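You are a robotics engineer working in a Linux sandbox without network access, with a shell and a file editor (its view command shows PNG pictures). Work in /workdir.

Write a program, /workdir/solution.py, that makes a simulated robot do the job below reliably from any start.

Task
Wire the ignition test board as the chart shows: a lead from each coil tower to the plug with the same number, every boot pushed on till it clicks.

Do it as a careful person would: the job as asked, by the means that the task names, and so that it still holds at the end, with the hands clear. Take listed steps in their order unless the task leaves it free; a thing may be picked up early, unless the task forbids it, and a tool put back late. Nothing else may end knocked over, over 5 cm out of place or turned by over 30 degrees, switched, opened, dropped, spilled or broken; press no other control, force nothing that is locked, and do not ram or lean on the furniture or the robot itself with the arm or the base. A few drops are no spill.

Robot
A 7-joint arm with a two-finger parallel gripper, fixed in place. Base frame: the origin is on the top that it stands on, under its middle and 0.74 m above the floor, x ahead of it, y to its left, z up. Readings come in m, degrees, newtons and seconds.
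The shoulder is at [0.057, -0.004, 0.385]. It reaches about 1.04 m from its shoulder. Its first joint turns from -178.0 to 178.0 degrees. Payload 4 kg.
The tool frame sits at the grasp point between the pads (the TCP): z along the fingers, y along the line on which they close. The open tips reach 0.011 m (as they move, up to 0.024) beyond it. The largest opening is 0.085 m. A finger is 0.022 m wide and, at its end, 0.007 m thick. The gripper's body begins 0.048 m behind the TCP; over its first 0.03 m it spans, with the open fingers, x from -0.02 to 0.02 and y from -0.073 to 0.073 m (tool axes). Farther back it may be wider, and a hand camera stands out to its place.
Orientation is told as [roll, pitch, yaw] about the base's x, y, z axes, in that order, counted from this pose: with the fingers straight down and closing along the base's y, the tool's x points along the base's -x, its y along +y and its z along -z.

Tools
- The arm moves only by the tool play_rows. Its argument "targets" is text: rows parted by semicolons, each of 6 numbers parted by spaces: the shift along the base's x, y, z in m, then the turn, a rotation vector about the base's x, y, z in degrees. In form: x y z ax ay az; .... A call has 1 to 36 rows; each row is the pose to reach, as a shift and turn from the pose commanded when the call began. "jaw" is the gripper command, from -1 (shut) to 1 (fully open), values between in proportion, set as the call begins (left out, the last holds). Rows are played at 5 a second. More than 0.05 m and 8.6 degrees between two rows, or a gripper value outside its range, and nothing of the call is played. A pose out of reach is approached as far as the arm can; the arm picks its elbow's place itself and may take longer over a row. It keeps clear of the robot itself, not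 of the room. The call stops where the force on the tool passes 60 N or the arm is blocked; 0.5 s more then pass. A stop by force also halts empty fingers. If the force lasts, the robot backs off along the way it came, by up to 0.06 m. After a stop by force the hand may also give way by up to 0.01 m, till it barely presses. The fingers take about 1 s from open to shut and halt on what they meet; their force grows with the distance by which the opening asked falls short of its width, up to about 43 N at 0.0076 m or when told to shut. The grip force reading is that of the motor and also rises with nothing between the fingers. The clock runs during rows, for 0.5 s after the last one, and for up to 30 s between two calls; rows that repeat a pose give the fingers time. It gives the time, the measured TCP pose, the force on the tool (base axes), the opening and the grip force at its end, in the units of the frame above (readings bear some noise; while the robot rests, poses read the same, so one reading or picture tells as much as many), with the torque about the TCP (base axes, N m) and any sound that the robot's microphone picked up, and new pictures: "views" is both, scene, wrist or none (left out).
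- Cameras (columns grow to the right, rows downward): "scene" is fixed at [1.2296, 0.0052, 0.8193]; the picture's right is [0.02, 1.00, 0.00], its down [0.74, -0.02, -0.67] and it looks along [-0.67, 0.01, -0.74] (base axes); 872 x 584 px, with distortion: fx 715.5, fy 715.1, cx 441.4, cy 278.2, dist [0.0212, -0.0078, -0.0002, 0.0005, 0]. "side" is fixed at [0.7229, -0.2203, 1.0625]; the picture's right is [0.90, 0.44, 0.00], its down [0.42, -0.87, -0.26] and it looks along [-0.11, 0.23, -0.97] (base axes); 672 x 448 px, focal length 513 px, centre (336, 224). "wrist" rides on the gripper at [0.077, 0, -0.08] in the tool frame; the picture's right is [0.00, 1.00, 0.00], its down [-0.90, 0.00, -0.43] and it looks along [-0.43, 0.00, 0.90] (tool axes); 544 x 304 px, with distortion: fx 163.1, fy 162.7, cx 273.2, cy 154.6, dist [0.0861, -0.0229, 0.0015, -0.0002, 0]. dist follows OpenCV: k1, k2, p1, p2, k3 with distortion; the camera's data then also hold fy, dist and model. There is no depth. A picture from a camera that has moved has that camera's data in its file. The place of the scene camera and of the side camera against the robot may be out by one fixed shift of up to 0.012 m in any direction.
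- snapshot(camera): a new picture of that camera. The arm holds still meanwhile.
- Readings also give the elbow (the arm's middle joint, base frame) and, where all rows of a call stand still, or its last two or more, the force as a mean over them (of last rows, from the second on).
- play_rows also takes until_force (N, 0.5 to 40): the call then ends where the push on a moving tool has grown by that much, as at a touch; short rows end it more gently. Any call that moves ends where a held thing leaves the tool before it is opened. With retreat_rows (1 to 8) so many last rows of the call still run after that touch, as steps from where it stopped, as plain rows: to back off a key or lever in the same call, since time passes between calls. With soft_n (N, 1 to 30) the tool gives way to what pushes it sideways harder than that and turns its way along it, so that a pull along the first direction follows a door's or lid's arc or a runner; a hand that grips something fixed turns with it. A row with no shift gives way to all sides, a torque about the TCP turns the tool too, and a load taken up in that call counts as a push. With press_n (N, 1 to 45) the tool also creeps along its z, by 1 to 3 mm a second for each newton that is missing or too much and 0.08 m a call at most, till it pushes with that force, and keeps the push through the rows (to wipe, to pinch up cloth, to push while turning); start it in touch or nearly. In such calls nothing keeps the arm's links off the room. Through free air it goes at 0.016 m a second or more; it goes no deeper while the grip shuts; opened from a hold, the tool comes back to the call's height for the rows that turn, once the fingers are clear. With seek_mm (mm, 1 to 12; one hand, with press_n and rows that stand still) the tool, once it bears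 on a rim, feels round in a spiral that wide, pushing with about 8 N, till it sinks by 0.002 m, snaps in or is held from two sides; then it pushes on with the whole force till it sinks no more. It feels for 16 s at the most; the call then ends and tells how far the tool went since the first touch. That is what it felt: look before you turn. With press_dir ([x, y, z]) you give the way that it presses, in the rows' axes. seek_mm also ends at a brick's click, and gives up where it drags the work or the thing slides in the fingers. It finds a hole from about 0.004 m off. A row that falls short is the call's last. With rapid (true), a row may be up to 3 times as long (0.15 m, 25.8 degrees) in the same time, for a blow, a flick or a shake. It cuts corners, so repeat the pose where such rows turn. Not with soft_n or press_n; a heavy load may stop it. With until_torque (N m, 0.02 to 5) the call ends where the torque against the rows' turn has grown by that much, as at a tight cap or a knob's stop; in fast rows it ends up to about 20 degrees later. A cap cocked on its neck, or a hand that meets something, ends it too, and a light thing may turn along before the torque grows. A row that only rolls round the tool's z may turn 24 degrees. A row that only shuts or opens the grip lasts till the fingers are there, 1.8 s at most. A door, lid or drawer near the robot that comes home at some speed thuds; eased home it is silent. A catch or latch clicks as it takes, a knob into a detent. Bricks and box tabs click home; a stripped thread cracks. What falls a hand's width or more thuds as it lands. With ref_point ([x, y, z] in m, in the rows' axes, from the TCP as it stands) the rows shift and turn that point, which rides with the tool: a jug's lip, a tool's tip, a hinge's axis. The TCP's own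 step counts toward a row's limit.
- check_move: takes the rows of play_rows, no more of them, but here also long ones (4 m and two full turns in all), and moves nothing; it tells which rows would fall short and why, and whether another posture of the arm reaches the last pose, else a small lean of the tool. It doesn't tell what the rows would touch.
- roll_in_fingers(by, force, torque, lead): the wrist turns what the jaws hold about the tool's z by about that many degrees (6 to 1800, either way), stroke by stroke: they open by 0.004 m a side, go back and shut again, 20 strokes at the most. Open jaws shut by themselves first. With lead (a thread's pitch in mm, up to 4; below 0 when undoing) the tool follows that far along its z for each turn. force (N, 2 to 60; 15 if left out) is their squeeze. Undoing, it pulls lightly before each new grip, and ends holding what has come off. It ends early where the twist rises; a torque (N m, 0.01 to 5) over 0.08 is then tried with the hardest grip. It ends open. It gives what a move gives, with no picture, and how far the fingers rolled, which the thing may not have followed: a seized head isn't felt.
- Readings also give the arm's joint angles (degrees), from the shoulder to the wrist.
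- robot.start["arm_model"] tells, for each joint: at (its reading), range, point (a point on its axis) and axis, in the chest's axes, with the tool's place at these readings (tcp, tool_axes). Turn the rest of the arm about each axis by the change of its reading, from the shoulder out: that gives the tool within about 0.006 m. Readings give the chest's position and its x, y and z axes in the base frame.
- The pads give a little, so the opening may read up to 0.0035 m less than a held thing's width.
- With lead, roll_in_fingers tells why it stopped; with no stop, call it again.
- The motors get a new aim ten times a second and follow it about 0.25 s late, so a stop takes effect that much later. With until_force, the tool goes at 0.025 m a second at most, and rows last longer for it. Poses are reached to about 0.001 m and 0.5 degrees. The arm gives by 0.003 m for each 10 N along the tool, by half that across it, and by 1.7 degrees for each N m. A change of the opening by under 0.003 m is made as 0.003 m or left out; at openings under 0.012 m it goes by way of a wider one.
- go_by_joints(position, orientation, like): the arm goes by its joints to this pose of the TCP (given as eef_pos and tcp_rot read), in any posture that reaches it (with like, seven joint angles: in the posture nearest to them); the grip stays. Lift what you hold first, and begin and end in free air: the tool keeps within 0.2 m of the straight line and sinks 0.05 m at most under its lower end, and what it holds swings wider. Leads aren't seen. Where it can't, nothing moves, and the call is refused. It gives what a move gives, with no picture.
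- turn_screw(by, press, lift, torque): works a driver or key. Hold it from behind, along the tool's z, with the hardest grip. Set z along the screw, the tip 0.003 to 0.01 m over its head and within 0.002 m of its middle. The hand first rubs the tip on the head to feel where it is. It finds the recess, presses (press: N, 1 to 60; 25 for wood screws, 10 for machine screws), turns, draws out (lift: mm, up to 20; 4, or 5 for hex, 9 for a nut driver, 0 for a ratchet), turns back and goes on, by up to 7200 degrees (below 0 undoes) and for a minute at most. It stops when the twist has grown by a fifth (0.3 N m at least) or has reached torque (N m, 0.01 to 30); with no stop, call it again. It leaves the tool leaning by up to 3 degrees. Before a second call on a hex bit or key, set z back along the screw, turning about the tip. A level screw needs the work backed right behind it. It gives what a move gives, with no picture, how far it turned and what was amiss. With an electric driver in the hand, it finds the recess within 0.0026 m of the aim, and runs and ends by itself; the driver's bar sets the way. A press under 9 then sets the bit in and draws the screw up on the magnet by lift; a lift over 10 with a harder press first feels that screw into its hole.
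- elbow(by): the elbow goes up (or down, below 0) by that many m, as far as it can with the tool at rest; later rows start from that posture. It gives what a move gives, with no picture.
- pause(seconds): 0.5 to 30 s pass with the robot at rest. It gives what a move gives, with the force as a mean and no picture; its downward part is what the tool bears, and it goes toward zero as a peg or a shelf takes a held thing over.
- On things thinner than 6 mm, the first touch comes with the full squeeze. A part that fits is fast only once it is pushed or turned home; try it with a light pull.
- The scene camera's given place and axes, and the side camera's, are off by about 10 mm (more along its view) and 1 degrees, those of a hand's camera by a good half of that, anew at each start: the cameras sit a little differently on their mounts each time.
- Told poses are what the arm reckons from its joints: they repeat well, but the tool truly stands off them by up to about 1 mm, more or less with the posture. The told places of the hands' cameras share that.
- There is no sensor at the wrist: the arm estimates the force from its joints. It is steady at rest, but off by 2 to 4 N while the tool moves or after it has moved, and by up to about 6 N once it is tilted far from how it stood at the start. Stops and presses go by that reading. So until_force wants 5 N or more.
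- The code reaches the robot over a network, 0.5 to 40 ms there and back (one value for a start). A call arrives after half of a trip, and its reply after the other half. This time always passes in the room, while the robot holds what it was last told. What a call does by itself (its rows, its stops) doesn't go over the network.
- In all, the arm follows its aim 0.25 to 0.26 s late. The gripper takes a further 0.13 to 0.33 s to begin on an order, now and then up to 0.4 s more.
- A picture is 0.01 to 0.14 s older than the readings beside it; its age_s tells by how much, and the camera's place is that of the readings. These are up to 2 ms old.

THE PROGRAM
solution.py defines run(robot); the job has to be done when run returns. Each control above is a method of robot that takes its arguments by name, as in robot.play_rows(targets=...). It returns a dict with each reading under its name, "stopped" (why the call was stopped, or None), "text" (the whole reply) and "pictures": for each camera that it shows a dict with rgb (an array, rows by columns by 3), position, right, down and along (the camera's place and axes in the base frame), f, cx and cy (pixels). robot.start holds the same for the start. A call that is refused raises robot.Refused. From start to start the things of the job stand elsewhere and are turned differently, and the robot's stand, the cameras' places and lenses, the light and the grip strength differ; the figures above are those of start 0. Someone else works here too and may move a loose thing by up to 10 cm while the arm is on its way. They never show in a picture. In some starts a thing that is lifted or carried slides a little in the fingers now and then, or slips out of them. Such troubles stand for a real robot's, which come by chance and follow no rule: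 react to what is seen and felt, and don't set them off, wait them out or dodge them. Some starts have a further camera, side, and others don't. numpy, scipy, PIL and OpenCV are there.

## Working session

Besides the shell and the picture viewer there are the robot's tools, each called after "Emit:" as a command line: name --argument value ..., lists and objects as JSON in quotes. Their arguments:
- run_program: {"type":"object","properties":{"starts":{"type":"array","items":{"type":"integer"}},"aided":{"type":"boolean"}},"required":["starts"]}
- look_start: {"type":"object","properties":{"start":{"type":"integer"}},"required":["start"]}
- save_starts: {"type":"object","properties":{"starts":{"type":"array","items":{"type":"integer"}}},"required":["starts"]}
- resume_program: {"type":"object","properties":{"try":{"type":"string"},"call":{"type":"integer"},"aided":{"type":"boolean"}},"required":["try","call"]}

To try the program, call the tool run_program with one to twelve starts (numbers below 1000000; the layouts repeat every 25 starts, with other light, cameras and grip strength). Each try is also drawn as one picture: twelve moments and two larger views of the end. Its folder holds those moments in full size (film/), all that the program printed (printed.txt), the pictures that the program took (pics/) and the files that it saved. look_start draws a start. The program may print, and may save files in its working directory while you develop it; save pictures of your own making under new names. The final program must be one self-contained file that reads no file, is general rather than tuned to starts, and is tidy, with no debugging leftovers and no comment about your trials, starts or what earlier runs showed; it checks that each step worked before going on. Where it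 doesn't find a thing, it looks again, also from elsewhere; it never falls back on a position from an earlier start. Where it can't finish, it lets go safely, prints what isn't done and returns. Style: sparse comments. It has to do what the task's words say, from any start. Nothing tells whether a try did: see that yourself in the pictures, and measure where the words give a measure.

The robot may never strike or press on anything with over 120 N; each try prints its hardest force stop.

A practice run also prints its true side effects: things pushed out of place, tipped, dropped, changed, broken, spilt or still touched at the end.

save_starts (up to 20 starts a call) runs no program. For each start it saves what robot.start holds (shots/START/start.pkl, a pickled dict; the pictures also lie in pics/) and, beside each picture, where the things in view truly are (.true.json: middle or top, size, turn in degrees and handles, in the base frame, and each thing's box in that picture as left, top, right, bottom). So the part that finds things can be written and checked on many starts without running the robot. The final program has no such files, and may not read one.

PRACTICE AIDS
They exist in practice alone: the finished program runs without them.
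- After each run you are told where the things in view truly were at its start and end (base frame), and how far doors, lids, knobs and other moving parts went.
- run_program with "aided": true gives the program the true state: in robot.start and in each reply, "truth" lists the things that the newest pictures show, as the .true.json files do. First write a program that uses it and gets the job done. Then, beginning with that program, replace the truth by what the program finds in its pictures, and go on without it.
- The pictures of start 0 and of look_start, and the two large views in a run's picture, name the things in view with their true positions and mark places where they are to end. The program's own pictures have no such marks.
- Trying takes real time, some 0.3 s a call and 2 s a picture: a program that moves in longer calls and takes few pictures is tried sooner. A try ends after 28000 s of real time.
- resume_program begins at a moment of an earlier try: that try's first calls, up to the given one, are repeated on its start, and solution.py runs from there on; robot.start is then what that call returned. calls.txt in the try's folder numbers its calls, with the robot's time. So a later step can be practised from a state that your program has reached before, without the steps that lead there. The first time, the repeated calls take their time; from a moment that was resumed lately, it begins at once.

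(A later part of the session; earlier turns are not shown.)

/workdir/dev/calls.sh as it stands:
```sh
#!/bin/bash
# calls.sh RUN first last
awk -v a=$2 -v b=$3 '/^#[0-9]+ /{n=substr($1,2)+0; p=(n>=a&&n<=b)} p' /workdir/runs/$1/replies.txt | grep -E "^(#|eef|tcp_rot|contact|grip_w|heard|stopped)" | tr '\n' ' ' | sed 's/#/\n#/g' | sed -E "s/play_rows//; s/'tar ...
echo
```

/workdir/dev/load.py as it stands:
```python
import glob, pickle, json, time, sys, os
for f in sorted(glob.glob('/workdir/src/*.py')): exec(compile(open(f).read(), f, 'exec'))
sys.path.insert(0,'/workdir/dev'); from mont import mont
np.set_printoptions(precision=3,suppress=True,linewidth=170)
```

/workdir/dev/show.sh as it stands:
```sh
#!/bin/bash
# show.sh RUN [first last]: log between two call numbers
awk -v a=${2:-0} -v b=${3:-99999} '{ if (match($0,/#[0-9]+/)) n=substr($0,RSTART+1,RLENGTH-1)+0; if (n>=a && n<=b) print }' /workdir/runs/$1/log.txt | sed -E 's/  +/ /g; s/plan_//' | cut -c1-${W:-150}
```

```bash
cd /workdir && cat src/5_world.py
```

```text
def box_distance(points, box, bottom=-1.0):
    x0, x1, y0, y1, top = box
    low, high = np.array([x0, y0, bottom]), np.array([x1, y1, top])
    out = np.maximum(low - points, points - high)
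    return norm(over(out)) + np.minimum(out.max(-1), 0)


def post_distance(points, centre, radius, top):
    aside = np.hypot(points[..., 0] - centre[0], points[..., 1] - centre[1]) - radius
    above = points[..., 2] - top
    return np.hypot(over(aside), over(above)) + np.minimum(np.maximum(aside, above), 0)


def segment_distance(points, a, b):
    share = np.clip(dot(points - a, b - a) / dot(b - a, b - a), 0, 1)
    return norm(points - a - share[..., None] * (b - a))


def blocks_distance(local):
    return np.min([box_distance(local, box) for box in (RAIL, COIL, COIL_EARS, BLOCK)], axis=0)


class World:
    """What is known of the bench: the board, the chart, the boots and the cables."""

    def __init__(self, board, shoulder):
        self.board, self.shoulder = board, shoulder
        self.chart = None
        self.loose, self.seated = [], {}
        self.lines, self.partner = {}, {}
        self.set_cloud(np.zeros((0, 3)))

    @property
    def near(self):
        """The way along the board toward the robot's side."""
        return self.board.R[:, 0] * np.sign(self.board.to_local(self.shoulder)[0])

    @property
    def back(self):
        return self.board.R[:, 1]

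    def set_cloud(self, points):
        self.cloud, self.cable, self.arches = points, cKDTree(points), cKDTree(points[points[:, 2] > 0.06])

    def update(self, sights):
        """Replaces what was known of the part of the bench that these pictures show."""
        evidence, count = cable_evidence(sights, self.cloud)
        fresh = cable_cloud(sights, self)
        stays = (count < 2.2) | (evidence > 0.45)
        if len(fresh):
            stays &= cKDTree(fresh).query(self.cloud)[0] > 0.006
        self.set_cloud(np.vstack([self.cloud[stays], fresh]))
        seated = list(self.seated.values())
        found = distinct(filter(self.may_rest, find_boots(sights, fresh, self.loose)), seated)
        unseen = [b for b in self.loose if b.shown(sights) < 2.2 or b.evidence(sights) > 0.5]
        self.loose = found + distinct(unseen, seated + found)
        self.pair_up()
        self.drop_ghosts()

    def may_rest(self, boot):
        points = self.board.to_local([boot.mouth, boot.middle, boot.tail])
        return min(points[:, 2].min(), blocks_distance(points).min()) > 0.002 and self.room_distance(boot.middle) > 0

    def pair_up(self):
        """Traces the leads; each boot gets its cable's line and, where that was followed through, its partner."""
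        wired = {b: self.seated.get((OTHER[kind], number)) for (kind, number), b in self.seated.items()}
        unwired = self.loose + [b for b, mate in wired.items() if mate is None]
        self.lines, self.partner, links = {}, {}, []
        for boot in self.loose + list(wired):
            others = [b for b in unwired if b.kind != boot.kind] if boot in unwired else [wired[boot]]
            self.lines[boot], joined = trace(self.cable, boot, others)
            links += [(cost, boot, other, line) for other, (cost, line) in joined.items() if cost < 90]
        for _, boot, other, line in sorted(links, key=lambda link: link[0]):
            if boot not in self.partner and other not in self.partner:
                self.partner[boot], self.partner[other] = other, boot
                self.lines[boot], self.lines[other] = line, line[::-1]

    def drop_ghosts(self):
        """Forgets boots and points in the air that belong to no lead."""
        self.loose = [b for b in self.loose if b.middle[2] < 0.07 or b in self.partner]
        self.lines = {b: self.lines[b] for b in self.loose + list(self.seated.values())}
        traced = cKDTree(np.vstack([np.zeros((0, 3)), *self.lines.values()]))
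        real = (self.cloud[:, 2] < 0.07) | (traced.query(self.cloud)[0] < 0.02)
        for boot in self.seated.values():
            real |= norm(self.cloud - boot.tail - 0.06 * UP) < (0.17 if boot in self.partner else 0.28)
        self.set_cloud(self.cloud[real])

    def without(self, line, boots=()):
        """The same bench with a stretch of cable and some boots left out."""
        rest = copy.copy(self)
        rest.set_cloud(self.cloud[cKDTree(line).query(self.cloud)[0] > np.where(self.cloud[:, 2] > 0.03, 0.011, 0.0065)])
        rest.loose = [b for b in self.loose if b not in boots]
        return rest

    def lifted(self, boot):
        return self.without(self.lines[boot], [boot, self.partner.get(boot)])

    def covered(self, boot):
        """From 0 to 1, how surely another lead lies across this one."""
        own, most = self.lines[boot], 0
        for other, line in self.lines.items():
            offset = np.vstack([line, other.middle, other.mouth])[:, None] - own
            rises = offset[(norm(offset[..., :2]) < 0.01) & (np.abs(offset[..., 2]) < 0.03), 2]
            if other not in (boot, self.partner.get(boot)) and len(rises):
                most = max(most, ramp(rises.mean(), 0, 0.004))
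        return most

    def is_far(self, boot):
        return (boot.middle - self.board.origin) @ self.near < 0

    def expect_arch(self, a, b):
        """Adds the cable that should now stand between two points."""
        angle = np.linspace(0, np.pi, 40)[:, None]
        height = 0.85 * np.sqrt(max(CABLE_LENGTH ** 2 - dot(b - a, b - a), 0)) / 2
        arch = a + (b - a) * (1 - np.cos(angle)) / 2 + height * np.sin(angle) * UP
        self.set_cloud(np.vstack([self.cloud, arch]))

    def board_distance(self, points):
        local = self.board.to_local(points)
        distance = box_distance(local, PLATE[:4] + (0.08,))
        near = distance < 0.05
        p = local[near]
        parts = [box_distance(p, PLATE), blocks_distance(p)]
        nearest = np.column_stack([np.abs(np.abs(p[:, 0]) - 0.07), p[:, 1:]])
        parts += [post_distance(nearest, (0.035, PLUGS[0, 1]), *size) for size in ((0.0095, 0.046), (0.0053, 0.079))]
        parts += [post_distance(np.abs(p), TOWERS[1], *size) for size in ((0.0115, 0.057), (0.007, 0.078))]
        distance[near] = np.min(parts, axis=0)
        return distance

    def room_distance(self, points):
        """Distance from the chart, the wall behind it and the robot's own stand."""
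        if self.chart is None:
            chart = box_distance(self.board.to_local(points), (-0.36, 0.36, 0.1, 0.5, 0.28))
        else:
            p = self.chart.to_local(points)
            face = p[..., 2] * np.sin(CHART_LEAN) - p[..., 1] * np.cos(CHART_LEAN)
            box = box_distance(p, (-CHART_HALF_WIDTH, CHART_HALF_WIDTH, 0, CHART_DEPTH, CHART_HEIGHT))
            chart = np.maximum(face, box) - 0.006
        wall = 0.36 - self.board.to_local(points)[..., 1]
        return np.min([chart, wall, box_distance(points, (-0.1, 0.125, -0.125, 0.21, 0.105), 0.06),
                       post_distance(points, (0, 0), 0.1, 0.07), post_distance(points, (0.06, 0), 0.055, 0.45),
                       post_distance(points, (-0.055, 0.17), 0.04, 2.0)], axis=0)

    def boot_distance(self, points):
        distance = np.ones(points.shape[:-1])
        low = points[..., 2] < 0.25
        p, nearest = points[low], distance[low]
        for boot in self.loose + list(self.seated.values()):
            near = np.abs(p - boot.middle).max(-1) < 0.13
            nearest[near] = np.minimum(nearest[near], boot.distance(p[near]))
        distance[low] = nearest
        return distance

    def gaps(self, points, radii):
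        """Gap between each sphere and the hard things."""
        return np.min([points[..., 2], self.board_distance(points), self.room_distance(points) - 0.004,
                       self.boot_distance(points)], axis=0) - radii

    def ground_cost(self, points):
        """How bad each point of the bench is as a place for a boot that is to be picked up again."""
        local = self.board.to_local(points)
        reach = norm((points - self.shoulder)[..., :2])
        room = np.min([blocks_distance(local * [1, 1, 0]), self.room_distance(points + 0.07 * UP) - 0.02,
                       self.boot_distance(points + 0.01 * UP) + 0.01], axis=0)
        cost = 20 * over(0.25 - reach) + 30 * over(reach - 0.58) + 70 * over(0.055 - room)
        cost += 15 * over(-0.15 - local[..., 1]) + 25 * over(0.025 - self.cable.query(points)[0])
        on_bench = (local[..., 1] > -0.185) & (np.abs(local[..., 0]) < 0.52)
        return np.where(on_bench & (room > 0.02) & (reach < 0.68), cost, np.inf)


def brushing(points, radii, cable, margin):
    """How badly each set of spheres gets into the cables."""
    depth = margin + radii + CABLE_RADIUS - cable.query(points, distance_upper_bound=np.max(radii) + 0.01 + margin)[0]
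    depth = np.clip(depth, 0, margin + 0.025)
    return (depth + 25 * over(depth - margin) ** 2).sum(-1)


def arm_spheres(kin, q, spheres):
    points = np.concatenate([spheres_at(spheres, *kin.forward(q)[:2]), kin.link_points(q)], -2)
    return points, np.r_[spheres[:, 3], np.full(points.shape[-2] - len(spheres), kin.LINK_RADIUS)]


def along(world, kin, q, stations, R, spheres, least):
    """From each posture, the postures through a row of tool positions, and their cost; infinite where blocked."""
    postures, cost = [], 0
    for position in stations:
        q, error = kin.follow(q, position, R, 6)
        points, radii = arm_spheres(kin, q, spheres)
        free = (error < 0.002) & (world.gaps(points, radii).min(-1) > least)
        cost = cost + np.where(free, kin.strain(q) / len(stations), np.inf) + 6 * brushing(points, radii, world.cable, 0.008)
        postures.append(q)
    return np.stack(postures, -2), cost


def best_way(world, kin, start, goal, spheres, heights, hazard=None):
    """The cost and the postures of the best of a family of ways between two postures."""
    share = np.linspace(0, 1, 25)
    lifts = ramp(np.minimum(share, 1 - share), 0, 0.22)[:, None]
    seeds, places = [], []
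    for progress in (share[:, None], ramp(share, 0.14, 0.86)[:, None]):
        line = start + progress * (goal - start)
        curved, axes = kin.forward(line)[:2]
        asides = 0, -0.09 * world.back, 0.09 * world.back, 0.12 * world.near, -0.1 * axes[..., 2]
        for base, aside, height in itertools.product((curved, curved[0] + progress * (curved[-1] - curved[0])),
                                                     asides, heights):
            seeds.append(line)
            places.append(base + lifts * (aside + over(height - (base + aside)[:, 2:]) * UP))
    seeds, places = np.array(seeds), np.array(places)
    axes = kin.forward(seeds)[1]
    q, error = kin.follow(seeds, places, axes, 5)
    jumps = np.abs(np.diff(q, axis=1)).max((1, 2))
    good = (error.max(1) < 0.004) & (jumps < 0.25 + np.abs(goal - start).max() / 10)
    q, places, axes = q[good], places[good], axes[good]
    costs = norm(np.diff(places, axis=1)).sum(1) + 2 * np.minimum(kin.strain(q), 3).mean(1)
    if hazard:
        costs += hazard(places, axes)
    best = np.inf, None
    ends = np.linspace(0, 1, 2 * len(share) - 1)
    for i in np.argsort(costs):
        if costs[i] > best[0] - 0.15:
            break
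        way = np.vstack([np.stack([q[i, :-1], (q[i, :-1] + q[i, 1:]) / 2], 1).reshape(-1, 7), goal])
        points, radii = arm_spheres(kin, way, spheres)
        cost = costs[i] + 5 * brushing(points, radii, world.cable, 0.015).sum()
        if cost < best[0]:
            gap = world.gaps(points, radii).min(-1)
            allowed = np.minimum(gap[0] + 0.08 * ends, gap[-1] + 0.08 * ends[::-1]) - 0.003
            cost += 3 * over(np.minimum(allowed, 0.04) - gap).sum()
            if cost < best[0] and np.all(gap >= np.minimum(allowed, 0.015)):
                best = cost, way
    return best


def free_way(world, arm, goal):
    return best_way(world, arm.kin, arm.q, goal, hand_spheres(arm.opening), (0, 0.17, 0.25, 0.33, 0.4, 0.48))


def viewpoints(world, arm, random, patch, earlier, rolled, keep_out):
    """Postures from which the hand camera sees a patch (centre, radius, distance, facing) unlike the earlier ones."""
    centre, radius, distance, facing = patch
    count, kin = 3000, arm.kin
    plane = frame(facing, world.board.R[:, 0])
    targets = centre + radius * np.vstack([np.zeros(3), heading(np.arange(6) * np.pi / 3)]) @ plane.T
    slant = np.radians(65) * np.sqrt(random.random((count, 1)))
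    away = (np.sin(slant) * heading(random.uniform(0, 2 * np.pi, count)) + np.cos(slant) * UP) @ plane.T
    stretch = random.uniform(0.85, 1.6, count)
    eyes = centre + away * distance * stretch[:, None]
    camera = frame(-away + random.normal(0, 0.3, (count, 3)), heading(random.uniform(0, 2 * np.pi, count)))
    camera[::2] = turn(random.normal(0, 0.25, (count // 2, 3))) @ arm.R @ CAMERA_AXES
    local = (targets - eyes[:, None]) @ camera
    x, y = np.moveaxis(local[..., :2] / np.maximum(local[..., 2:], 1e-3), -1, 0)
    shown = (np.abs(x) < 1.3) & (y > -0.8) & (y < np.where(np.abs(x) < 0.25, 0.5, 0.18))
    rays = targets + np.linspace(0.15, 0.9, 8)[:, None, None, None] * (eyes[:, None] - targets)
    shown &= np.all(world.room_distance(rays) > np.minimum(world.room_distance(targets), 0.005), axis=0)
    axes = camera @ CAMERA_AXES.T
    positions = eyes - axes @ CAMERA_AT
    cost = 5 * (1 - shown.mean(1)) + 3 * stretch + 0.8 * slant[:, 0] ** 2
    cost += np.maximum(0.8 * norm(rotvec_of(axes @ arm.R.T)), 2.5 * norm(positions - arm.position))
    for view in earlier:
        cost += 6 * np.exp(-(norm(away - unit(view.position - centre)) / 0.38) ** 2)
        cost += rolled * np.exp(-(norm(camera[..., 0] - view.R[:, 0]) / 0.6) ** 2)
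    keep = shown[:, 0] & (shown.mean(1) > 0.5)
    q, strain = kin.postures(positions[keep], axes[keep])
    cost = np.where(strain < 1.2, cost[keep, None] + strain + 0.3 * norm(q - arm.q), np.inf)
    q, cost = q[np.arange(len(q)), cost.argmin(1)], cost.min(1, initial=np.inf)
    order = np.argsort(cost)[:np.isfinite(cost).sum()]
    for first in range(0, len(order), 100):
        batch = q[order[first:first + 100]]
        points, radii = arm_spheres(kin, batch, hand_spheres(FULL_OPENING))
        free = (world.gaps(points, radii).min(-1) > 0.04) & (brushing(points, radii, world.cable, 0.03) == 0)
        if keep_out:
            free &= (box_distance(world.board.to_local(points), keep_out) - radii).min(-1) > 0
        yield from batch[free]
```

```bash
cd /workdir && cat src/4_leads.py; cat dev/hooks.py
```

```text
BOOT_RADIUS = {"grey": 0.0105, "black": 0.009}
BOOT_BARREL = {"grey": 0.032, "black": 0.055}
BOOT_LENGTH = {"grey": 0.048, "black": 0.075}
CABLE_LENGTH, CABLE_RADIUS = 0.468, 0.0035
OTHER = {"grey": "black", "black": "grey"}


def widest(image, size):
    return cv2.dilate(image, cv2.getStructuringElement(cv2.MORPH_ELLIPSE, (size, size)))


class Sight(View):
    """A hand camera picture with maps of what looks like cable and like boots."""

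    def __init__(self, picture, error, board, opening=FULL_OPENING):
        super().__init__(picture, error)
        self.free = self.free_of_hand(opening)
        bench = grid(np.arange(-0.5, 0.5, 0.01), np.arange(-0.19, 0.08, 0.01), [0])
        uv, weight = self.sees(board.to_base(bench[np.abs(bench[:, 0]) > 0.18]))
        colour = self.log_colour(0.6)
        values = sample(colour, uv[weight > 0]) if (weight > 0).sum() > 30 else colour[::8, ::8].reshape(-1, 3)
        colour -= np.median(values[values[:, 1] >= np.median(values[:, 1])], axis=0)
        light = colour.mean(2)
        blue = colour[..., 2] - colour[..., :2].mean(2)
        smooth = cv2.GaussianBlur(blue, (0, 0), 0.7)
        peak = widest(smooth, 7)
        thin = ramp(smooth - cv2.morphologyEx(smooth, cv2.MORPH_OPEN, np.ones((25, 25))), 0.1, 0.25)
        cable = ramp(smooth, 0.35, np.maximum(peak, 0.6)) * thin * ramp(light, -1.9, -1.6)
        middle = cv2.GaussianBlur(cable, (0, 0), 1.0) + cv2.GaussianBlur(cable, (0, 0), 2.5)
        self.ridge = (middle / np.maximum(widest(middle, 5), 0.5)) ** 3 * ramp(widest(cable, 5), 0.2, 0.7) * self.free
        black = ramp(light, -0.5, -0.95) * ramp(smooth, 0.5, 0.3)
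        grey = ramp(light, -1.0, -0.6) * ramp(smooth, 0.02, 0.08) * ramp(smooth, 0.34, 0.22) * ramp(light, 0.45, 0.25)
        self.maps = np.dstack([light, blue, black, grey]).astype(np.float32)

    def free_of_hand(self, opening):
        R = frame(self.picture["along"], np.asarray(self.picture["right"], float)) @ CAMERA_AXES.T
        spheres = hand_spheres(opening)
        spheres = spheres[spheres[:, 2] > -0.075]
        around = unit(grid(*[(-1, 0, 1)] * 3))
        skin = spheres[:, None, :3] + around * (spheres[:, None, 3:] + 0.0015) - CAMERA_AT
        uv = self.project(skin @ R.T + self.picture["position"])[0]
        free = np.ones(self.rgb.shape[:2], np.uint8)
        for i, j in zip(*np.nonzero(norm(spheres[:, None, :3] - spheres[:, :3]) < 0.028)):
            if i <= j and spheres[i, 1] * spheres[j, 1] >= 0:
                cv2.fillConvexPoly(free, cv2.convexHull(np.int32(np.vstack([uv[i], uv[j]]))), 0)
        return free.astype(np.float32)

    def sees(self, points):
        """Pixel positions, and a weight that is zero where a point is hidden and falls with its distance."""
        uv, seen = self.project(points)
        return uv, seen * (sample(self.free, uv) > 0.9) * ramp(norm(points - self.position), 0.6, 0.33)


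def cable_evidence(sights, points):
    """How well each point lies on a cable's middle line in the pictures that show it, and their number."""
    total = count = 0
    for sight in sights:
        uv, weight = sight.sees(points)
        total, count = total + sample(sight.ridge, uv) * weight, count + weight
    return total / (count + 0.5), count


def cable_cloud(sights, world):
    """Points on the cables, found along the rays through each picture's cable pixels."""
    found = [np.zeros((0, 3))]
    depths = 0.07 * 1.012 ** np.arange(170)
    for sight in sights:
        rows, columns = np.nonzero(sight.ridge > 0.8)
        if len(rows) == 0:
            continue
        points = sight.position + sight.rays(np.column_stack([columns, rows]))[:, None] * depths[:, None]
        local = world.board.to_local(points)
        possible = (local[..., 2] > np.where(local[..., 1] < -0.2, -0.12, -0.002)) & (local[..., 2] < 0.38)
        possible &= (np.abs(local[..., 0]) < np.where(local[..., 2] < 0.06, 0.62, 0.42)) & (local[..., 1] > -0.42)
        score = np.zeros(possible.shape)
        evidence, count = cable_evidence(sights, points[possible])
        score[possible] = evidence * (count > 2.2)
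        points = points[np.arange(len(score)), score.argmax(1)][score.max(1) > 0.45]
        near = points[:, None] + unit(points - sight.position)[:, None] * np.linspace(-0.003, 0.003, 7)[:, None]
        evidence = cable_evidence(sights, near)[0]
        found.append(near[np.arange(len(near)), evidence.argmax(1)][evidence.max(1, initial=0) > 0.55])
    points = np.vstack(found)
    points = points[(world.board_distance(points) > 0) & (world.room_distance(points) > 0.002)]
    _, cell, count = np.unique(np.round(points / 0.003), axis=0, return_inverse=True, return_counts=True)
    points = np.column_stack([np.bincount(cell.ravel(), points[:, i]) / count for i in range(3)])
    tree = cKDTree(points)
    return points[(tree.query_ball_point(points, 0.008, return_length=True) >= 4)
                  & (tree.query_ball_point(points, 0.02, return_length=True) >= 9)]


class Boot:
    def __init__(self, kind, mouth, axis, quality=1.0):
        self.kind, self.mouth, self.axis, self.quality = kind, mouth, axis, quality
        self.radius = BOOT_RADIUS[kind]
        self.tail = mouth - BOOT_LENGTH[kind] * axis
        self.middle = (mouth + self.tail) / 2

    def distance(self, points):
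        ends = self.mouth - 0.6 * self.radius * self.axis, self.tail + 0.012 * self.axis
        return segment_distance(points, *ends) - self.radius

    def shown(self, sights):
        return cable_evidence(sights, np.array([self.mouth, self.tail]))[1].min()

    def evidence(self, sights):
        return boot_evidence(sights, self.kind, self.tail[None], self.axis[None])[0]

    def looks_off(self, sights):
        """Whether the pictures show that a seated boot is gone, or stands too high."""
        if len(sights) < 3 or self.shown(sights) < 3:
            return False
        rises = np.array([-0.002, 0, 0.002, 0.007, 0.011, 0.015, 0.019, 0.023])[:, None]
        scores = boot_evidence(sights, self.kind, self.tail + rises * UP, np.tile(self.axis, (len(rises), 1)))
        return scores[:3].max() < max(0.3, scores[3:].max() - 0.04)


def boot_evidence(sights, kind, tails, axes):
    """How well boots with these tails and axes fit the pictures, by their colour, outline and cable."""
    length, barrel, radius = BOOT_LENGTH[kind], BOOT_BARREL[kind], BOOT_RADIUS[kind]
    stations = np.r_[0.006, 0.011, np.linspace(length - barrel + 0.002, length - 0.003, 5)]
    radii = np.interp(stations, [0, length - barrel], [0.005, radius])[:, None]
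    line = tails[:, None] + stations[:, None] * axes[:, None]
    mouths = tails + length * axes
    behind = tails[:, None] - np.array([0.003, 0.007, 0.012])[:, None] * axes[:, None]
    arc = np.radians([-40, 0, 40])[:, None]
    channel = 2 if kind == "black" else 3
    total = count = 0
    for sight in sights:
        ray = line[:, 3] - sight.position
        blur = 1.3 * norm(ray)[:, None, None] / sight.focal[0]
        ray = unit(ray)
        side = unit(np.cross(axes, ray))
        onward = np.cross(ray, side)
        bulge = np.cross(side, axes)
        bulge *= np.where(dot(bulge, onward) < 0, -1, 1)[:, None]
        rim = mouths[:, None] + radius * (np.cos(arc) * bulge[:, None] + np.sin(arc) * side[:, None])
        outline = np.concatenate([line + radii * side[:, None], line - radii * side[:, None], rim], 1)
        outward = np.stack([side] * 7 + [-side] * 7 + [onward] * 3, 1)
        uv, weight = sight.sees(np.concatenate([outline - blur * outward, outline + blur * outward, line, behind], 1))
        values = sample(sight.maps, uv)
        inside, outside, core = values[:, :17], values[:, 17:34], values[:, 34:41]
        step = inside - outside
        lighter = np.maximum(-step[..., 0], 0) / 0.3 if kind == "black" else np.abs(step[..., 0]) / 0.5
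        edge = np.hypot(lighter, step[..., 1] / (0.3 if kind == "black" else 0.12))
        edge = edge / (1 + edge) * (0.4 + 0.6 * inside[..., channel])
        joint = ramp(values[:, 41, 1] - core[:, 0, 1], 0, 0.6)
        score = (0.75 * edge[:, :14].mean(1) + 0.3 * edge[:, 14:].mean(1) + 0.25 * core[..., channel].mean(1)
                 + 0.1 * joint + 0.1 * sample(sight.ridge, uv[:, 41:]).mean(1) - 0.2 * ramp(core[:, :3, 1], 0.4, 0.7).mean(1))
        weight = weight[:, 34:].min(1)
        total, count = total + score * weight, count + weight
    return total / (count + 0.3) * ramp(count, 1.0, 2.2)


def fit_boot(sights, kind, tail, axis, spread=1.0, rounds=12):
    random = np.random.default_rng(0)
    half = BOOT_LENGTH[kind] / 2
    best = np.r_[tail + half * axis, half * axis]
    scale = np.diag([0.003] * 3 + [0.004] * 3) * spread
    for _ in range(rounds):
        tries = np.vstack([best, best + random.normal(size=(90, 6)) @ scale])
        axes = unit(tries[:, 3:])
        tries[:, 3:] = half * axes
        score = boot_evidence(sights, kind, tries[:, :3] - tries[:, 3:], axes)
        elite = tries[np.argsort(-score)[:14]]
        scale = np.linalg.cholesky(0.6 * np.cov(elite.T) + 0.4 * scale.T @ scale + 1e-9 * np.eye(6)).T
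        best = elite[:7].mean(0)
    axis = unit(best[3:])
    return Boot(kind, best[:3] + half * axis, axis, score.max())


def distinct(boots, taken=()):
    """The boots that don't overlap a surer one, or one of those taken."""
    kept = []
    for boot in sorted(boots, key=lambda b: -b.quality):
        if all(min(b.distance(boot.middle), boot.distance(b.middle)) > 0.005 for b in [*kept, *taken]):
            kept.append(boot)
    return kept


def find_boots(sights, cloud, known):
    """The boots at the ends of the cables and at the places where some were before."""
    fits = [fit_boot(sights, b.kind, b.tail, b.axis, 1.0, 6) for b in known]
    if len(cloud) >= 10:
        tangents = np.array([np.linalg.eigh(np.cov(cloud[near].T))[1][:, 2]
                             for near in cKDTree(cloud).query(cloud, 9)[1]])
        axes = np.vstack([tangents, -tangents])
        tails = np.vstack([cloud, cloud]) + 0.002 * axes
        for kind in BOOT_LENGTH:
            score = boot_evidence(sights, kind, tails, axes)
            for _ in range(12):
                i = score.argmax()
                if score[i] < 0.2:
                    break
                fits.append(fit_boot(sights, kind, tails[i], axes[i], 1.3, 6))
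                score[(norm(tails - tails[i]) < 0.012) & (axes @ axes[i] > 0.6)] = 0
    fits = [fit_boot(sights, b.kind, b.tail, b.axis, 0.5) for b in fits if b.quality > 0.42]
    return [b for b in fits if b.quality > 0.66]


def trace(cable, boot, others):
    """Follows the cable from a boot: the likeliest line, and for each other boot the likeliest line that ends there."""
    step, limit = 0.008, 0.0065
    bends = np.vstack([np.zeros(2)] + [size * heading(np.arange(n) * 2 * np.pi / n)[:, :2]
                                       for size, n in ((0.14, 6), (0.3, 8), (0.5, 8))])
    lines, ways, costs = boot.tail[None, None], -boot.axis[None], np.zeros(1)
    joined, sure = {}, None
    for count in range(1, int(1.25 * CABLE_LENGTH / step)):
        across = frame(ways, np.array([0.37, 0.61, 0.7]))[..., :2]
        ways = unit(ways[:, None] + bends @ transposed(across))
        ends = lines[:, None, -1] + step * ways
        off = np.minimum(cable.query(ends, distance_upper_bound=limit)[0], limit)
        costs = (costs[:, None] + (off / 0.004) ** 2 + 5 * dot(bends, bends)).ravel()
        ends, ways = ends.reshape(-1, 3), ways.reshape(-1, 3)
        order = np.argsort(costs)[:1500]
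        cells = np.round(np.hstack([ends[order] / 0.004, ways[order] / 0.4])) @ 1000.0 ** np.arange(-1, 2, 0.5)
        keep = order[np.sort(np.unique(cells, return_index=True)[1])[:160]]
        lines = np.concatenate([lines[keep // len(bends)], ends[keep, None]], 1)
        ways, costs = ways[keep], costs[keep]
        if count <= 8 or (costs[0] < 15 + 0.7 * count and count * step <= CABLE_LENGTH):
            sure = lines[0]
        for other in others:
            miss = norm(lines[:, -1] - other.tail)
            total = costs + (miss / 0.005) ** 2 + 8 * (1 - ways @ other.axis)
            total += ((count * step - CABLE_LENGTH) / 0.02) ** 2
            i = total.argmin()
            if miss[i] < 0.012 and total[i] < joined.get(other, (np.inf,))[0]:
                joined[other] = total[i], lines[i]
    return sure, joined
import pickle, time, sys, traceback
np.set_printoptions(precision=2,suppress=True,linewidth=200)
LOG=open('log.txt','w'); CAP=2200
def say(*a): print(*a,file=LOG,flush=True)
class Proxy:
    def __init__(s,r): s.r=r; s.start=r.start; s.Refused=r.Refused; s.n=0; s.last=None; s.clock=0; s.log=open('replies.txt','w'); s.joints=0
    def __getattr__(s,name):
        f=getattr(s.r,name)
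        def g(**k):
            s.n+=1; s.joints+=name=='go_by_joints'
            try: out=f(**k)
            except s.Refused as e: say('REFUSED',s.n,name,str(e)[:150]); raise
            s.last=out; s.clock=out.get('clock',s.clock)
            for p in out.get('pictures',{}).values(): p['truth']=out.get('truth')
            kk={a:(b if a!='targets' else len(b.split(';'))) for a,b in k.items()} if name!='go_by_joints' else ''
            s.log.write(f"#{s.n} {name} {kk}\n{out['text']}\n"); s.log.flush()
            heard=[l[7:] for l in out['text'].splitlines() if l.startswith('heard')]
            short=[l[l.find('(row')+5:][:45] for l in out['text'].splitlines() if 'out of reach' in l]
            F=np.array(out.get('contact_force',[0,0,0]))
            if 'seek_mm' in k and heard==['snap']: return out
            if out.get('stopped') or heard or short or norm(F)>12:
                say(f'   ! #{s.n}',name[:4],'seek' if 'seek_mm' in k else f"uf{k['until_force']}" if 'until_force' in k else '',str(out.get('stopped') or '').replace('stopped in ','').replace('the force on the tool','F')[:48],*heard,*short,cm(np.array(out['eef_pos'])),F.round().astype(int),out.get('grip_width'))
            return out
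        return g
T0=time.time(); LOOKS=[0]
def boot_rec(b): return (b.kind,b.mouth,b.axis,b.quality)
def world_rec(w):
    return dict(board=w.board.pose,shoulder=w.shoulder,chart=w.chart and w.chart.pose,loose=[boot_rec(b) for b in w.loose],seated={k:boot_rec(b) for k,b in w.seated.items()},cloud=w.cloud.copy())
def cm(p): return '['+' '.join(str(int(x)) for x in np.round((JOB.world.board.to_local(p) if JOB.world else p)*100))+']'
def ang(v): return int(np.degrees(np.arctan2(*(v@JOB.world.board.R)[1::-1])))
def stamp(): return f'#{PROXY.n} t{PROXY.clock:.0f}'
_update=World.update
def update(w,sights,*a):
    before=world_rec(w); r=_update(w,sights,*a); LOOKS[0]+=1
    pickle.dump(dict(before=before,after=world_rec(w),pics=[s.picture for s in sights],error=JOB.error,q=JOB.arm.q,call=PROXY.n,seats=JOB.seats),open(f'look{LOOKS[0]:02d}.pkl','wb'))
    say(f' L{LOOKS[0]} {stamp()} n{len(sights)}:',' '.join(f"{b.kind[0]}{cm(b.middle)}{b.quality*10:.0f}{'S' if w.partner.get(b) in w.seated.values() else 'P' if b in w.partner else ''}" for b in w.loose))
    return r
World.update=update
_init=Job.__init__
def init(s,robot):
    global JOB,PROXY; JOB=s; s.world=None; PROXY=Proxy(robot); pickle.dump(robot.start,open('start.pkl','wb')); _init(s,PROXY)
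Job.__init__=init
def wrap(owner,name,before=None,after=None):
    f=getattr(owner,name) if owner else globals()[name]
    def g(*a,**k):
        if before: before(*a)
        r=f(*a,**k)
        if after: after(r,*a)
        return r
    if owner: setattr(owner,name,g)
    else: globals()[name]=g
def spy(tag,grip=None,**extra):
    arm=JOB.arm; r=PROXY.play_rows(targets='0 0 0 0 0 0',views='both'); T=[x for x in r.get('truth') or [] if 'boot' in x['name']]
    rec=dict(tag=tag,p=arm.position,R=arm.R,w=arm.opening,pics=r['pictures'],truth=r.get('truth'),error=JOB.error,board=JOB.world.board.pose,call=PROXY.n,**extra)
    if grip and T:
        rec['grip']=(grip.kind,grip.mouth,grip.axis,grip.bend)
        mid=arm.position+arm.R@(grip.mouth-BOOT_LENGTH[grip.kind]/2*grip.axis); t=min(T,key=lambda x:norm(x['centre']-mid))
        a=arm.R@grip.axis; y=arm.R[:,1]; n=np.cross(y,a); n*=np.sign(n@arm.R[:,2]); d=(t['centre']-mid)*1e3
        say(f"   spy #{PROXY.n} in hand {d@a:.0f} {d@y:.0f} {d@n:.0f} tilt {t['tilt']}")
    pickle.dump(rec,open(f'spy{PROXY.n:04d}.pkl','wb'))
def cap(s):
    if PROXY.clock>CAP: raise Unfinished('time cap')
def planned(name):
    def after(p,w,kin,b,*a):
        line=f'  {name} {b.kind[0]}{cm(b.middle)} {p.cost:.1f}'
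        if p.grasp:
            P,R=kin.forward(p.way)[:2]; line+=f' at {cm(p.grasp.position)}'
            if p.choice:
                c=p.choice; line+=f' ({c.cost:.1f}) h{ang(-R[-1][:,2])} dip{np.degrees(np.arcsin(-R[-1][2,2])):.0f}'
                line+=f' s{ang(c.grip.hanging(R[-1]))} spot{cm(c.spot)}' if c.spot is not None else f' mid{cm(P[24])}'
            else: line+=f' mid{cm(P[24])} to{cm(P[-1])} way{ang(P[-1]-P[-4])}'
        say(line)
    wrap(None,name,None,after)
for n in ('plan_fitting','plan_fetch','plan_drag','plan_shift'): planned(n)
wrap(Job,'next_step',cap)
wrap(Job,'start_lead',lambda s,n:say(f'START {n} {stamp()} sb{s.setbacks} mv{s.moves}'))
wrap(Job,'finish_lead',lambda s,f,k:say(f'FINISH {k[0]} {k[1]} {stamp()} sb{s.setbacks} mv{s.moves}'))
wrap(Job,'take',None,lambda r,s,*a:r or say(f'  take FAILED {stamp()} w{s.arm.opening}'))
wrap(Job,'put_back',lambda s,*a:(say(f'  put_back {stamp()} w{s.arm.opening} at {cm(s.arm.position)}'),spy('put_back')))
wrap(Job,'push_on',lambda s,g,*a:spy('hover',g),lambda r,s,g,*a:r or (say(f'  push FAILED {stamp()}'),spy('failed',g)))
wrap(Job,'carry',None,lambda r,s,p,kind,b:r and kind=='cable' and spy('laid'))
wrap(Arm,'run',None,lambda r,s,way,*a:r or say(f'  run FAILED {stamp()} {cm(s.kin.forward(way[0])[0])}->{cm(s.kin.forward(way[-1])[0])} w{s.opening}'))
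wrap(Boot,'looks_off',None,lambda r,b,s:r and say(f'  looks off {b.kind}{cm(b.middle)} {b.evidence(s):.2f} {stamp()}'))
wrap(None,'free_way',None,lambda r,w,arm,g:r[0]>4 and np.isfinite(r[0]) and say(f'  way cost {r[0]:.1f} {cm(arm.position)}->{cm(arm.kin.forward(g)[0])} {stamp()}'))
wrap(None,'read_numbers',None,lambda r,*a:say('numbers',r[0],f'{r[1]:.2f}'))
wrap(None,'find_chart',None,lambda r,*a:say('chart',cm(r[0].origin),f'{r[1]:.2f}'))
_main=run
def run(robot):
    try: _main(robot)
    except Exception: say(traceback.format_exc()); print(traceback.format_exc()[-300:])
    say('END',stamp(),f'real {time.time()-T0:.0f} cpu {time.process_time():.0f} joints {PROXY.joints}',' '.join(f'{k[0]}{n}' for k,n in sorted(JOB.world.seated)))
```

```bash
cd /workdir && W=135 dev/show.sh 017_start9
```

```text
numbers (3, 1, 2, 4) 2.71
numbers (1, 2, 3, 4) 1.54
chart [-1 8 0] 0.65
 L1 #40 t57 n6: b[-27 0 1]11P b[-32 -11 1]11 g[-21 -3 1]8P g[-28 -13 1]8
START 4 #40 t57 sb0 mv0
 L2 #49 t70 n4: b[-32 -11 1]11 b[-27 0 1]10P g[-28 -13 1]8 g[-21 -3 1]8P
 fitting g[-28 -13 1] 2.2 at [-28 -14 3] (1.7) h33 dip45 s149 spot[-20 3 0]
 spy #60 in hand 0 0 1 tilt 1
 L3 #82 t127 n6: b[-21 5 2]10S b[-27 0 1]8P g[-21 -3 1]8P
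FINISH black 4 #82 t127 sb0 mv0
 L4 #94 t149 n4: b[-21 5 2]11S b[-27 0 1]10P g[-21 -3 1]8P
 fitting b[-21 5 2] 0.7 at [-20 4 4] (0.5) h45 dip52 mid[-4 4 22]
 spy #111 in hand -1 1 -0 tilt 1
 L5 #135 t221 n6: b[-27 0 1]10P g[-21 -3 1]8P
START 3 #135 t221 sb0 mv0
 L6 #143 t234 n4: b[-27 0 1]11P g[-21 -3 1]8P
 fitting g[-21 -3 1] 3.1 at [-21 -5 3] (2.8) h21 dip52 s137 spot[-23 1 0]
 spy #155 in hand 0 -0 3 tilt 2
 L7 #179 t300 n6: 
FINISH black 3 #179 t300 sb0 mv0
 L8 #192 t318 n6: b[-21 -1 3]11S
 fitting b[-21 -1 3] 0.5 at [-20 -2 4] (0.3) h-122 dip25 mid[-8 -12 17]
 spy #206 in hand -1 2 -0 tilt 4
 L9 #230 t390 n6: 
START 2 #230 t390 sb0 mv0
 L10 #245 t412 n6: b[21 0 1]11P b[26 12 1]9 g[27 0 1]9P g[32 9 1]8
 L11 #257 t430 n5: b[21 0 1]11P g[27 1 1]9P b[26 12 1]9 g[32 9 1]8
 fetch g[27 1 1] 5.8 at [29 -23 3] mid[13 -2 45] to[-27 -19 4] way-111
 L12 #294 t497 n6: g[-14 0 2]8 b[26 12 1]9P g[32 9 1]8P
START 2 #294 t497 sb0 mv1
 L13 #305 t518 n4: b[-11 0 2]9P g[-14 0 2]9P b[26 12 1]9P g[32 9 1]8P
 fitting g[-14 0 2] 6.2 at [-15 -1 4] (5.1) h-110 dip52 s122 spot[-22 2 0]
 spy #321 in hand 1 1 3 tilt 3
 L14 #349 t606 n6: b[2 -8 4]7S b[26 12 1]9P g[32 9 1]8P
FINISH black 2 #349 t606 sb0 mv0
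 L15 #360 t624 n4: b[2 -8 5]10S b[26 12 1]8P g[32 9 1]8P
 fitting b[2 -8 5] inf
 shift g[-3 -3 8] 2.9 at [-1 -8 17] mid[-17 -17 29] to[-19 -14 13] way74
 take FAILED #371 t652 w0.0229
 L16 #393 t688 n6: g[32 9 1]8P b[26 12 1]8P
 L17 #417 t734 n6: g[32 9 1]8P b[26 12 1]8P
FINISH black 2 #417 t734 sb1 mv0
 L18 #434 t760 n6: b[2 -7 4]9S g[32 9 1]8P b[26 12 1]8P
 fitting b[2 -7 4] 4.7 at [0 -8 7] (3.7) h-146 dip52 mid[-14 -10 27]
 spy #446 in hand -3 2 0 tilt 1
 L19 #467 t822 n6: g[32 9 1]8P b[26 12 1]8P
START 1 #467 t822 sb0 mv0
 looks off black[10 -12 8] 0.00 #483 t850
 L20 #494 t866 n6: b[26 13 1]10P g[32 9 1]8P
 L21 #509 t890 n5: b[26 13 1]11P g[32 9 1]8P
 fetch g[32 9 1] 6.9 at [34 -11 3] mid[13 2 57] to[-51 -16 4] way-162
 L22 #554 t976 n6: b[-26 -13 1]11P g[-31 -12 1]8P
START 1 #554 t976 sb0 mv1
 L23 #563 t989 n4: b[-26 -13 1]11P g[-31 -12 1]8P
 fitting g[-31 -12 1] 3.9 at [-32 -13 3] (3.0) h21 dip52 s137 spot[-21 1 0]
 spy #579 in hand 2 -0 1 tilt 3
 ! #586 play [1 12 32] [ 7 -4 -9] 0.0331
 L24 #601 t1059 n6: 
FINISH black 1 #601 t1059 sb0 mv0
 L25 #617 t1085 n6: 
 L26 #634 t1114 n6: 
 L27 #651 t1142 n6: 
FINISH black 1 #651 t1142 sb1 mv0
 L28 #670 t1174 n6: 
 shift g[3 3 8] 4.3 at [0 6 18] mid[-10 -2 33] to[-15 -6 13] way149
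 ! #682 play thud [-15 -6 13] [ 2 -1 0] 0.0061
 L29 #707 t1243 n6: 
 L30 #722 t1265 n6: b[-16 -11 1]9S
FINISH black 1 #722 t1265 sb1 mv1
 L31 #732 t1278 n4: b[-16 -11 2]9S
 fitting b[-16 -11 2] 2.0 at [-16 -10 3] (1.6) h-134 dip5 mid[-14 -3 17]
 spy #747 in hand 2 -1 1 tilt 3
 L32 #768 t1343 n6: 
END #768 t1343 real 947 cpu 122 joints 132 b1 b2 b3 b4 g1 g2 g3 g4
```

```bash
cd /workdir && W=135 dev/show.sh 017_start13; cat dev/show.sh; cat dev/spy.py; ls dev
```

```text
numbers (3, 1, 2, 4) 2.92
numbers (1, 2, 3, 4) 1.51
chart [-8 15 0] 0.61
 L1 #35 t50 n6: b[-29 2 1]12P b[-45 0 1]11P g[-23 0 1]8P g[-41 -4 1]8P
START 4 #35 t50 sb0 mv0
 L2 #43 t62 n4: b[-29 2 1]11P g[-23 0 1]8P b[-45 0 1]11P g[-41 -4 1]8P
 fitting g[-23 0 1] 1.2 at [-23 -1 3] (0.8) h69 dip45 s174 spot[-23 -1 0]
 spy #57 in hand 1 -0 1 tilt 0
 L3 #80 t124 n6: b[-19 -7 3]9S b[-45 0 1]11P g[-41 -4 1]8P
FINISH black 4 #80 t124 sb0 mv0
 L4 #88 t136 n4: b[-19 -7 3]11S b[-45 0 1]11P g[-40 -4 2]8P g[-42 -4 1]7
 fitting b[-19 -7 3] 0.5 at [-19 -8 4] (0.3) h-134 dip35 mid[-5 -10 17]
 spy #102 in hand -1 -0 -1 tilt 1
 L5 #123 t197 n6: b[-45 0 1]11P g[-40 -4 2]8P g[-42 -4 1]7
START 3 #123 t197 sb0 mv0
 L6 #132 t212 n4: b[-45 0 1]12 g[-41 -4 1]8
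 fitting g[-41 -4 1] 1.8 at [-41 -4 3] (1.3) h57 dip45 s162 spot[-27 1 0]
 spy #148 in hand 1 0 2 tilt 1
 L7 #171 t280 n6: b[-20 -1 3]12S b[-45 0 1]12
FINISH black 3 #171 t280 sb0 mv0
 L8 #179 t292 n4: b[-20 -1 3]11S b[-45 0 1]12
 fitting b[-20 -1 3] 0.5 at [-20 -2 4] (0.2) h-122 dip45 mid[-9 -9 17]
 spy #193 in hand -0 0 -1 tilt 1
 L9 #212 t347 n6: b[-45 0 1]12
START 2 #212 t347 sb0 mv0
 L10 #224 t367 n5: 
 L11 #237 t383 n6: 
START 2 #237 t383 sb1 mv0
 L12 #252 t405 n6: b[37 10 1]11P b[25 -1 1]11P g[31 -2 1]9P g[41 6 1]8P
 ! #259 play row 4: the arm was blocked (forearm on something [28 6 11] [-1 1 -1] 0.0848
 run FAILED #260 t416 [35 6 11]->[18 7 12] w0.0848
 L13 #265 t425 n5: b[37 10 1]11P b[25 -1 1]11P g[31 -2 1]8P g[41 6 1]8P
 fetch g[41 6 1] 4.9 at [29 -12 3] mid[5 -16 47] to[-48 -16 4] way-161
 L14 #300 t491 n6: b[-24 -12 1]11P g[-30 -4 1]8P b[25 -1 1]11P g[31 -2 1]8P
START 2 #300 t491 sb1 mv1
 L15 #308 t501 n4: g[-29 -4 1]8P b[-24 -12 1]11P b[25 -1 1]11P g[31 -2 1]8P
 fitting g[-29 -4 1] 1.7 at [-30 -5 3] (1.1) h-98 dip45 s155 spot[-27 -1 0]
 spy #322 in hand 0 -0 0 tilt 1
 L16 #342 t560 n6: b[-24 -2 3]9S b[25 -1 1]11P g[31 -2 1]8P
FINISH black 2 #342 t560 sb0 mv0
 L17 #351 t575 n4: b[-24 -2 3]11S b[25 -1 1]11P g[31 -2 1]8P
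 fitting b[-24 -2 3] 0.3 at [-24 -3 4] (0.2) h-134 dip25 mid[-14 -8 17]
 spy #366 in hand 0 -0 -1 tilt 1
 L18 #386 t636 n6: b[25 -1 1]11P g[31 -2 1]8P
START 1 #386 t636 sb0 mv0
 L19 #407 t680 n6: b[25 -1 1]11P g[31 -2 1]8P
 L20 #419 t698 n5: b[25 -1 1]11P g[31 -2 1]8P b[25 -2 4]7
 fetch g[31 -2 1] 5.0 at [29 -25 3] mid[-9 -15 45] to[-18 -16 4] way-23
 L21 #447 t751 n6: b[-42 -13 1]12P g[-40 -7 1]9P b[25 -2 4]7
START 1 #447 t751 sb0 mv1
 L22 #458 t771 n4: b[-41 -13 1]11P g[-40 -7 1]8P b[25 -2 4]7
 fitting g[-40 -7 1] 1.2 at [-39 -7 2] (0.7) h69 dip52 s174 spot[-21 5 0]
 spy #475 in hand -0 0 1 tilt 1
 L23 #498 t844 n6: b[-17 6 3]11S b[25 -2 4]7
FINISH black 1 #498 t844 sb0 mv0
 L24 #507 t860 n4: b[-17 6 4]11S b[25 -2 4]7
 fitting b[-17 6 4] 0.9 at [-17 5 4] (0.2) h-134 dip25 mid[-26 -4 17]
 spy #518 in hand 1 0 -0 tilt 1
 L25 #539 t918 n6: b[25 -2 4]7
END #539 t918 real 691 cpu 84 joints 53 b1 b2 b3 b4 g1 g2 g3 g4
#!/bin/bash
# show.sh RUN [first last]: log between two call numbers
awk -v a=${2:-0} -v b=${3:-99999} '{ if (match($0,/#[0-9]+/)) n=substr($0,RSTART+1,RLENGTH-1)+0; if (n>=a && n<=b) print }' /workdir/runs/$1/log.txt | sed -E 's/  +/ /g; s/plan_//' | cut -c1-${W:-150}
exec(open('/workdir/dev/data6.py').read())
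# spy.py RUN N [N...]: scene crop round the hand + wrist picture
ims=[]
for n in sys.argv[2:]:
    r=pickle.load(open(f'/workdir/runs/{sys.argv[1]}/spy{int(n):04d}.pkl','rb'))
    v=View(r['pics']['scene']); u=v.project(r['p'])[0].astype(int); x=np.clip(u[0]-136,0,872-272); y=np.clip(u[1]-90,0,584-152)
    ims+=[cv2.resize(v.rgb[y:y+152,x:x+272],None,fx=2,fy=2,interpolation=cv2.INTER_CUBIC),r['pics']['wrist']['rgb']]
mont(ims,2,1.0,'/workdir/view/a.png')
base0.py
cal6_0.pkl
cal6_1.pkl
cal6_12.pkl
cal6_5.pkl
calls.sh
data6.py
dry.py
e1.py
e2.py
e3.py
e4.py
e5.py
e6.py
e7.py
e8.py
e9.py
fitgeo.py
grips.py
hooks.py
kin0.py
landing.py
lays.py
load.py
mont.py
old_world.py
prof.py
rough.pkl
seeks.py
show.sh
spy.py
spy2.py
track.py
x0.py
```

```bash
cd /workdir && dev/calls.sh 017_start13 257 261 | cut -c1-330; cat dev/data6.py | head -70
```

```text
#257  {5} [0.6968,0.4355,0.1105] [-2.0,27.0,157.4] F[-1.2,-1.0,-0.7] w0.0848 
#258 snapshot {'camera': 'wrist'} 
#259  {6} [0.6498,0.3884,0.1136] [-2.3,38.6,145.3] F[-0.6,0.7,-0.7] w0.0848 stopped in row 4: the arm was blocked (forearm on some
#260  {4} [0.6949,0.4382,0.1087] [-1.8,26.8,158.1] F[-2.0,-0.7,1.6] w0.0848 
#261  {10} [0.6465,0.411,0.0846] [28.4,2.9,-138.7] F[0.3,-0.8,-0.8] w0.0848 

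exec(open('/workdir/dev/load.py').read())
def load6(s):
    L=pickle.load(open(f'/workdir/runs/006_start{s}/log.pkl','rb'))
    f=f'/workdir/dev/cal6_{s}.pkl'
    if not os.path.exists(f):
        e,b=calibrate([p for p in L['P'] if p],Place(*L['rough'])); pickle.dump((e,b.pose),open(f,'wb'))
    e,b=pickle.load(open(f,'rb'))
    truth=json.load(open(glob.glob(f'/workdir/shots/{s}/pics/*scene.true.json')[0]))['things']
    return [View(p,e) for p in L['P'] if p],[View(p,e) for p in L['S'] if p],Place(*b),truth,L
def true_boots(things):
    out=[]
    for x in things:
        if 'boot' in x['name']:
            y=np.radians(x['yaw']+90); t=np.radians(x['tilt'])
            out.append(('black' if x['name'].startswith('long') else 'grey',np.array(x['centre']),heading(y),t,x.get('foot_top_z')))
    return out
def compare(boots,things):
    T=true_boots(things); used=set()
    for b in boots:
        k=min(range(len(T)),key=lambda i:norm(T[i][1]-b.middle)); kind,c,h,t,ft=T[k]
        d=b.middle-c
        if norm(d)>0.015 or kind!=b.kind: print('  FALSE',b.kind,b.middle,b.axis,round(b.quality,2),round(norm(d),3)); continue
        used.add(k); h=h*np.sign(h@b.axis)
        s=unit(np.cross(b.axis,UP)); u=np.cross(s,b.axis)
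        print(f'  {b.kind:5} q {b.quality:.2f} along {d@b.axis*1e3:5.1f} side {d@s*1e3:5.1f} up {d@u*1e3:5.1f} yaw {np.degrees(np.arcsin(np.cross(h,unit(b.axis*[1,1,0]))[2])):5.1f} tilt {np.degrees(np.arccos(abs(b.axis[2]))):.0f}/{np.degrees(t):.0f} z {c[2]}')
    return [T[i][:2] for i in range(len(T)) if i not in used]
def top(pts,b,boots=(),lines=(),zmax=.02):
    im=np.full((460,1300,3),255,'uint8')
    l=b.to_local(pts)
    f=lambda p:(int(650+p[0]*1000),int(140-p[1]*1000))
    cv2.rectangle(im,f((-.17,-.167)),f((.17,.073)),(200,200,200))
    for p in np.vstack([TOWERS,PLUGS]): cv2.circle(im,f(p),6,(200,160,0),1)
    for p in l[np.argsort(l[:,2])]:
        c=cv2.applyColorMap(np.uint8([[np.clip((p[2]+.004)/(zmax+.004),0,1)*255]]),cv2.COLORMAP_JET)[0,0][::-1]
        cv2.circle(im,f(p),2,tuple(int(x) for x in c),-1)
    for x in boots:
        cv2.line(im,f(b.to_local(x.tail)),f(b.to_local(x.mouth)),(0,0,0) if x.kind=='black' else (150,150,150),9)
    for i,x in enumerate(lines):
        cv2.polylines(im,[np.int32([f(p) for p in b.to_local(x)])],False,[(255,0,255),(0,0,0),(0,120,0),(120,60,0)][i%4],1)
    return im
def world_from(r):
    w=World(Place(*r['board']),r.get('shoulder',np.array([.057,-.004,.385]))); w.chart=r['chart'] is not None and Place(*r['chart']) or None
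    w.loose=[Boot(*b) for b in r['loose']]; w.seated={k:Boot(*b) for k,b in r['seated'].items()}; w.set_cloud(r['cloud'])
    return w
def load_look(run,n):
    L=pickle.load(open(f'/workdir/runs/{run}/look{n:02d}.pkl','rb')); b=Place(*L['after']['board'])
    L['sights']=[Sight(p,L['error'],b) for p in L['pics']]; L['board']=b
    L['kin']=Kinematics(pickle.load(open(f'/workdir/runs/{run}/start.pkl','rb')))
    t={}
    for p in L['pics']:
        for x in p.get('truth') or []: t[(x['name'],tuple(np.round(x['centre'],2)))]=x
    L['truth']=list(t.values())
    return L
def overlay(s,w=None,cloud=None,boots=(),scale=1.0):
    im=cv2.resize(s.rgb,None,fx=scale,fy=scale,interpolation=cv2.INTER_CUBIC)
    f=lambda p:np.int32((s.project(np.asarray(p))[0]+.5)*scale)
    if w is not None: cloud=w.cloud; boots=w.loose
    if cloud is not None and len(cloud):
        for u in f(cloud)[s.project(cloud)[1]]: im[u[1],u[0]]=(255,255,0)
    for b in boots:
        if s.project(b.middle)[1]: cv2.line(im,tuple(f(b.tail)),tuple(f(b.mouth)),(255,0,0) if b.kind=='black' else (0,255,0),1)
    return im
```

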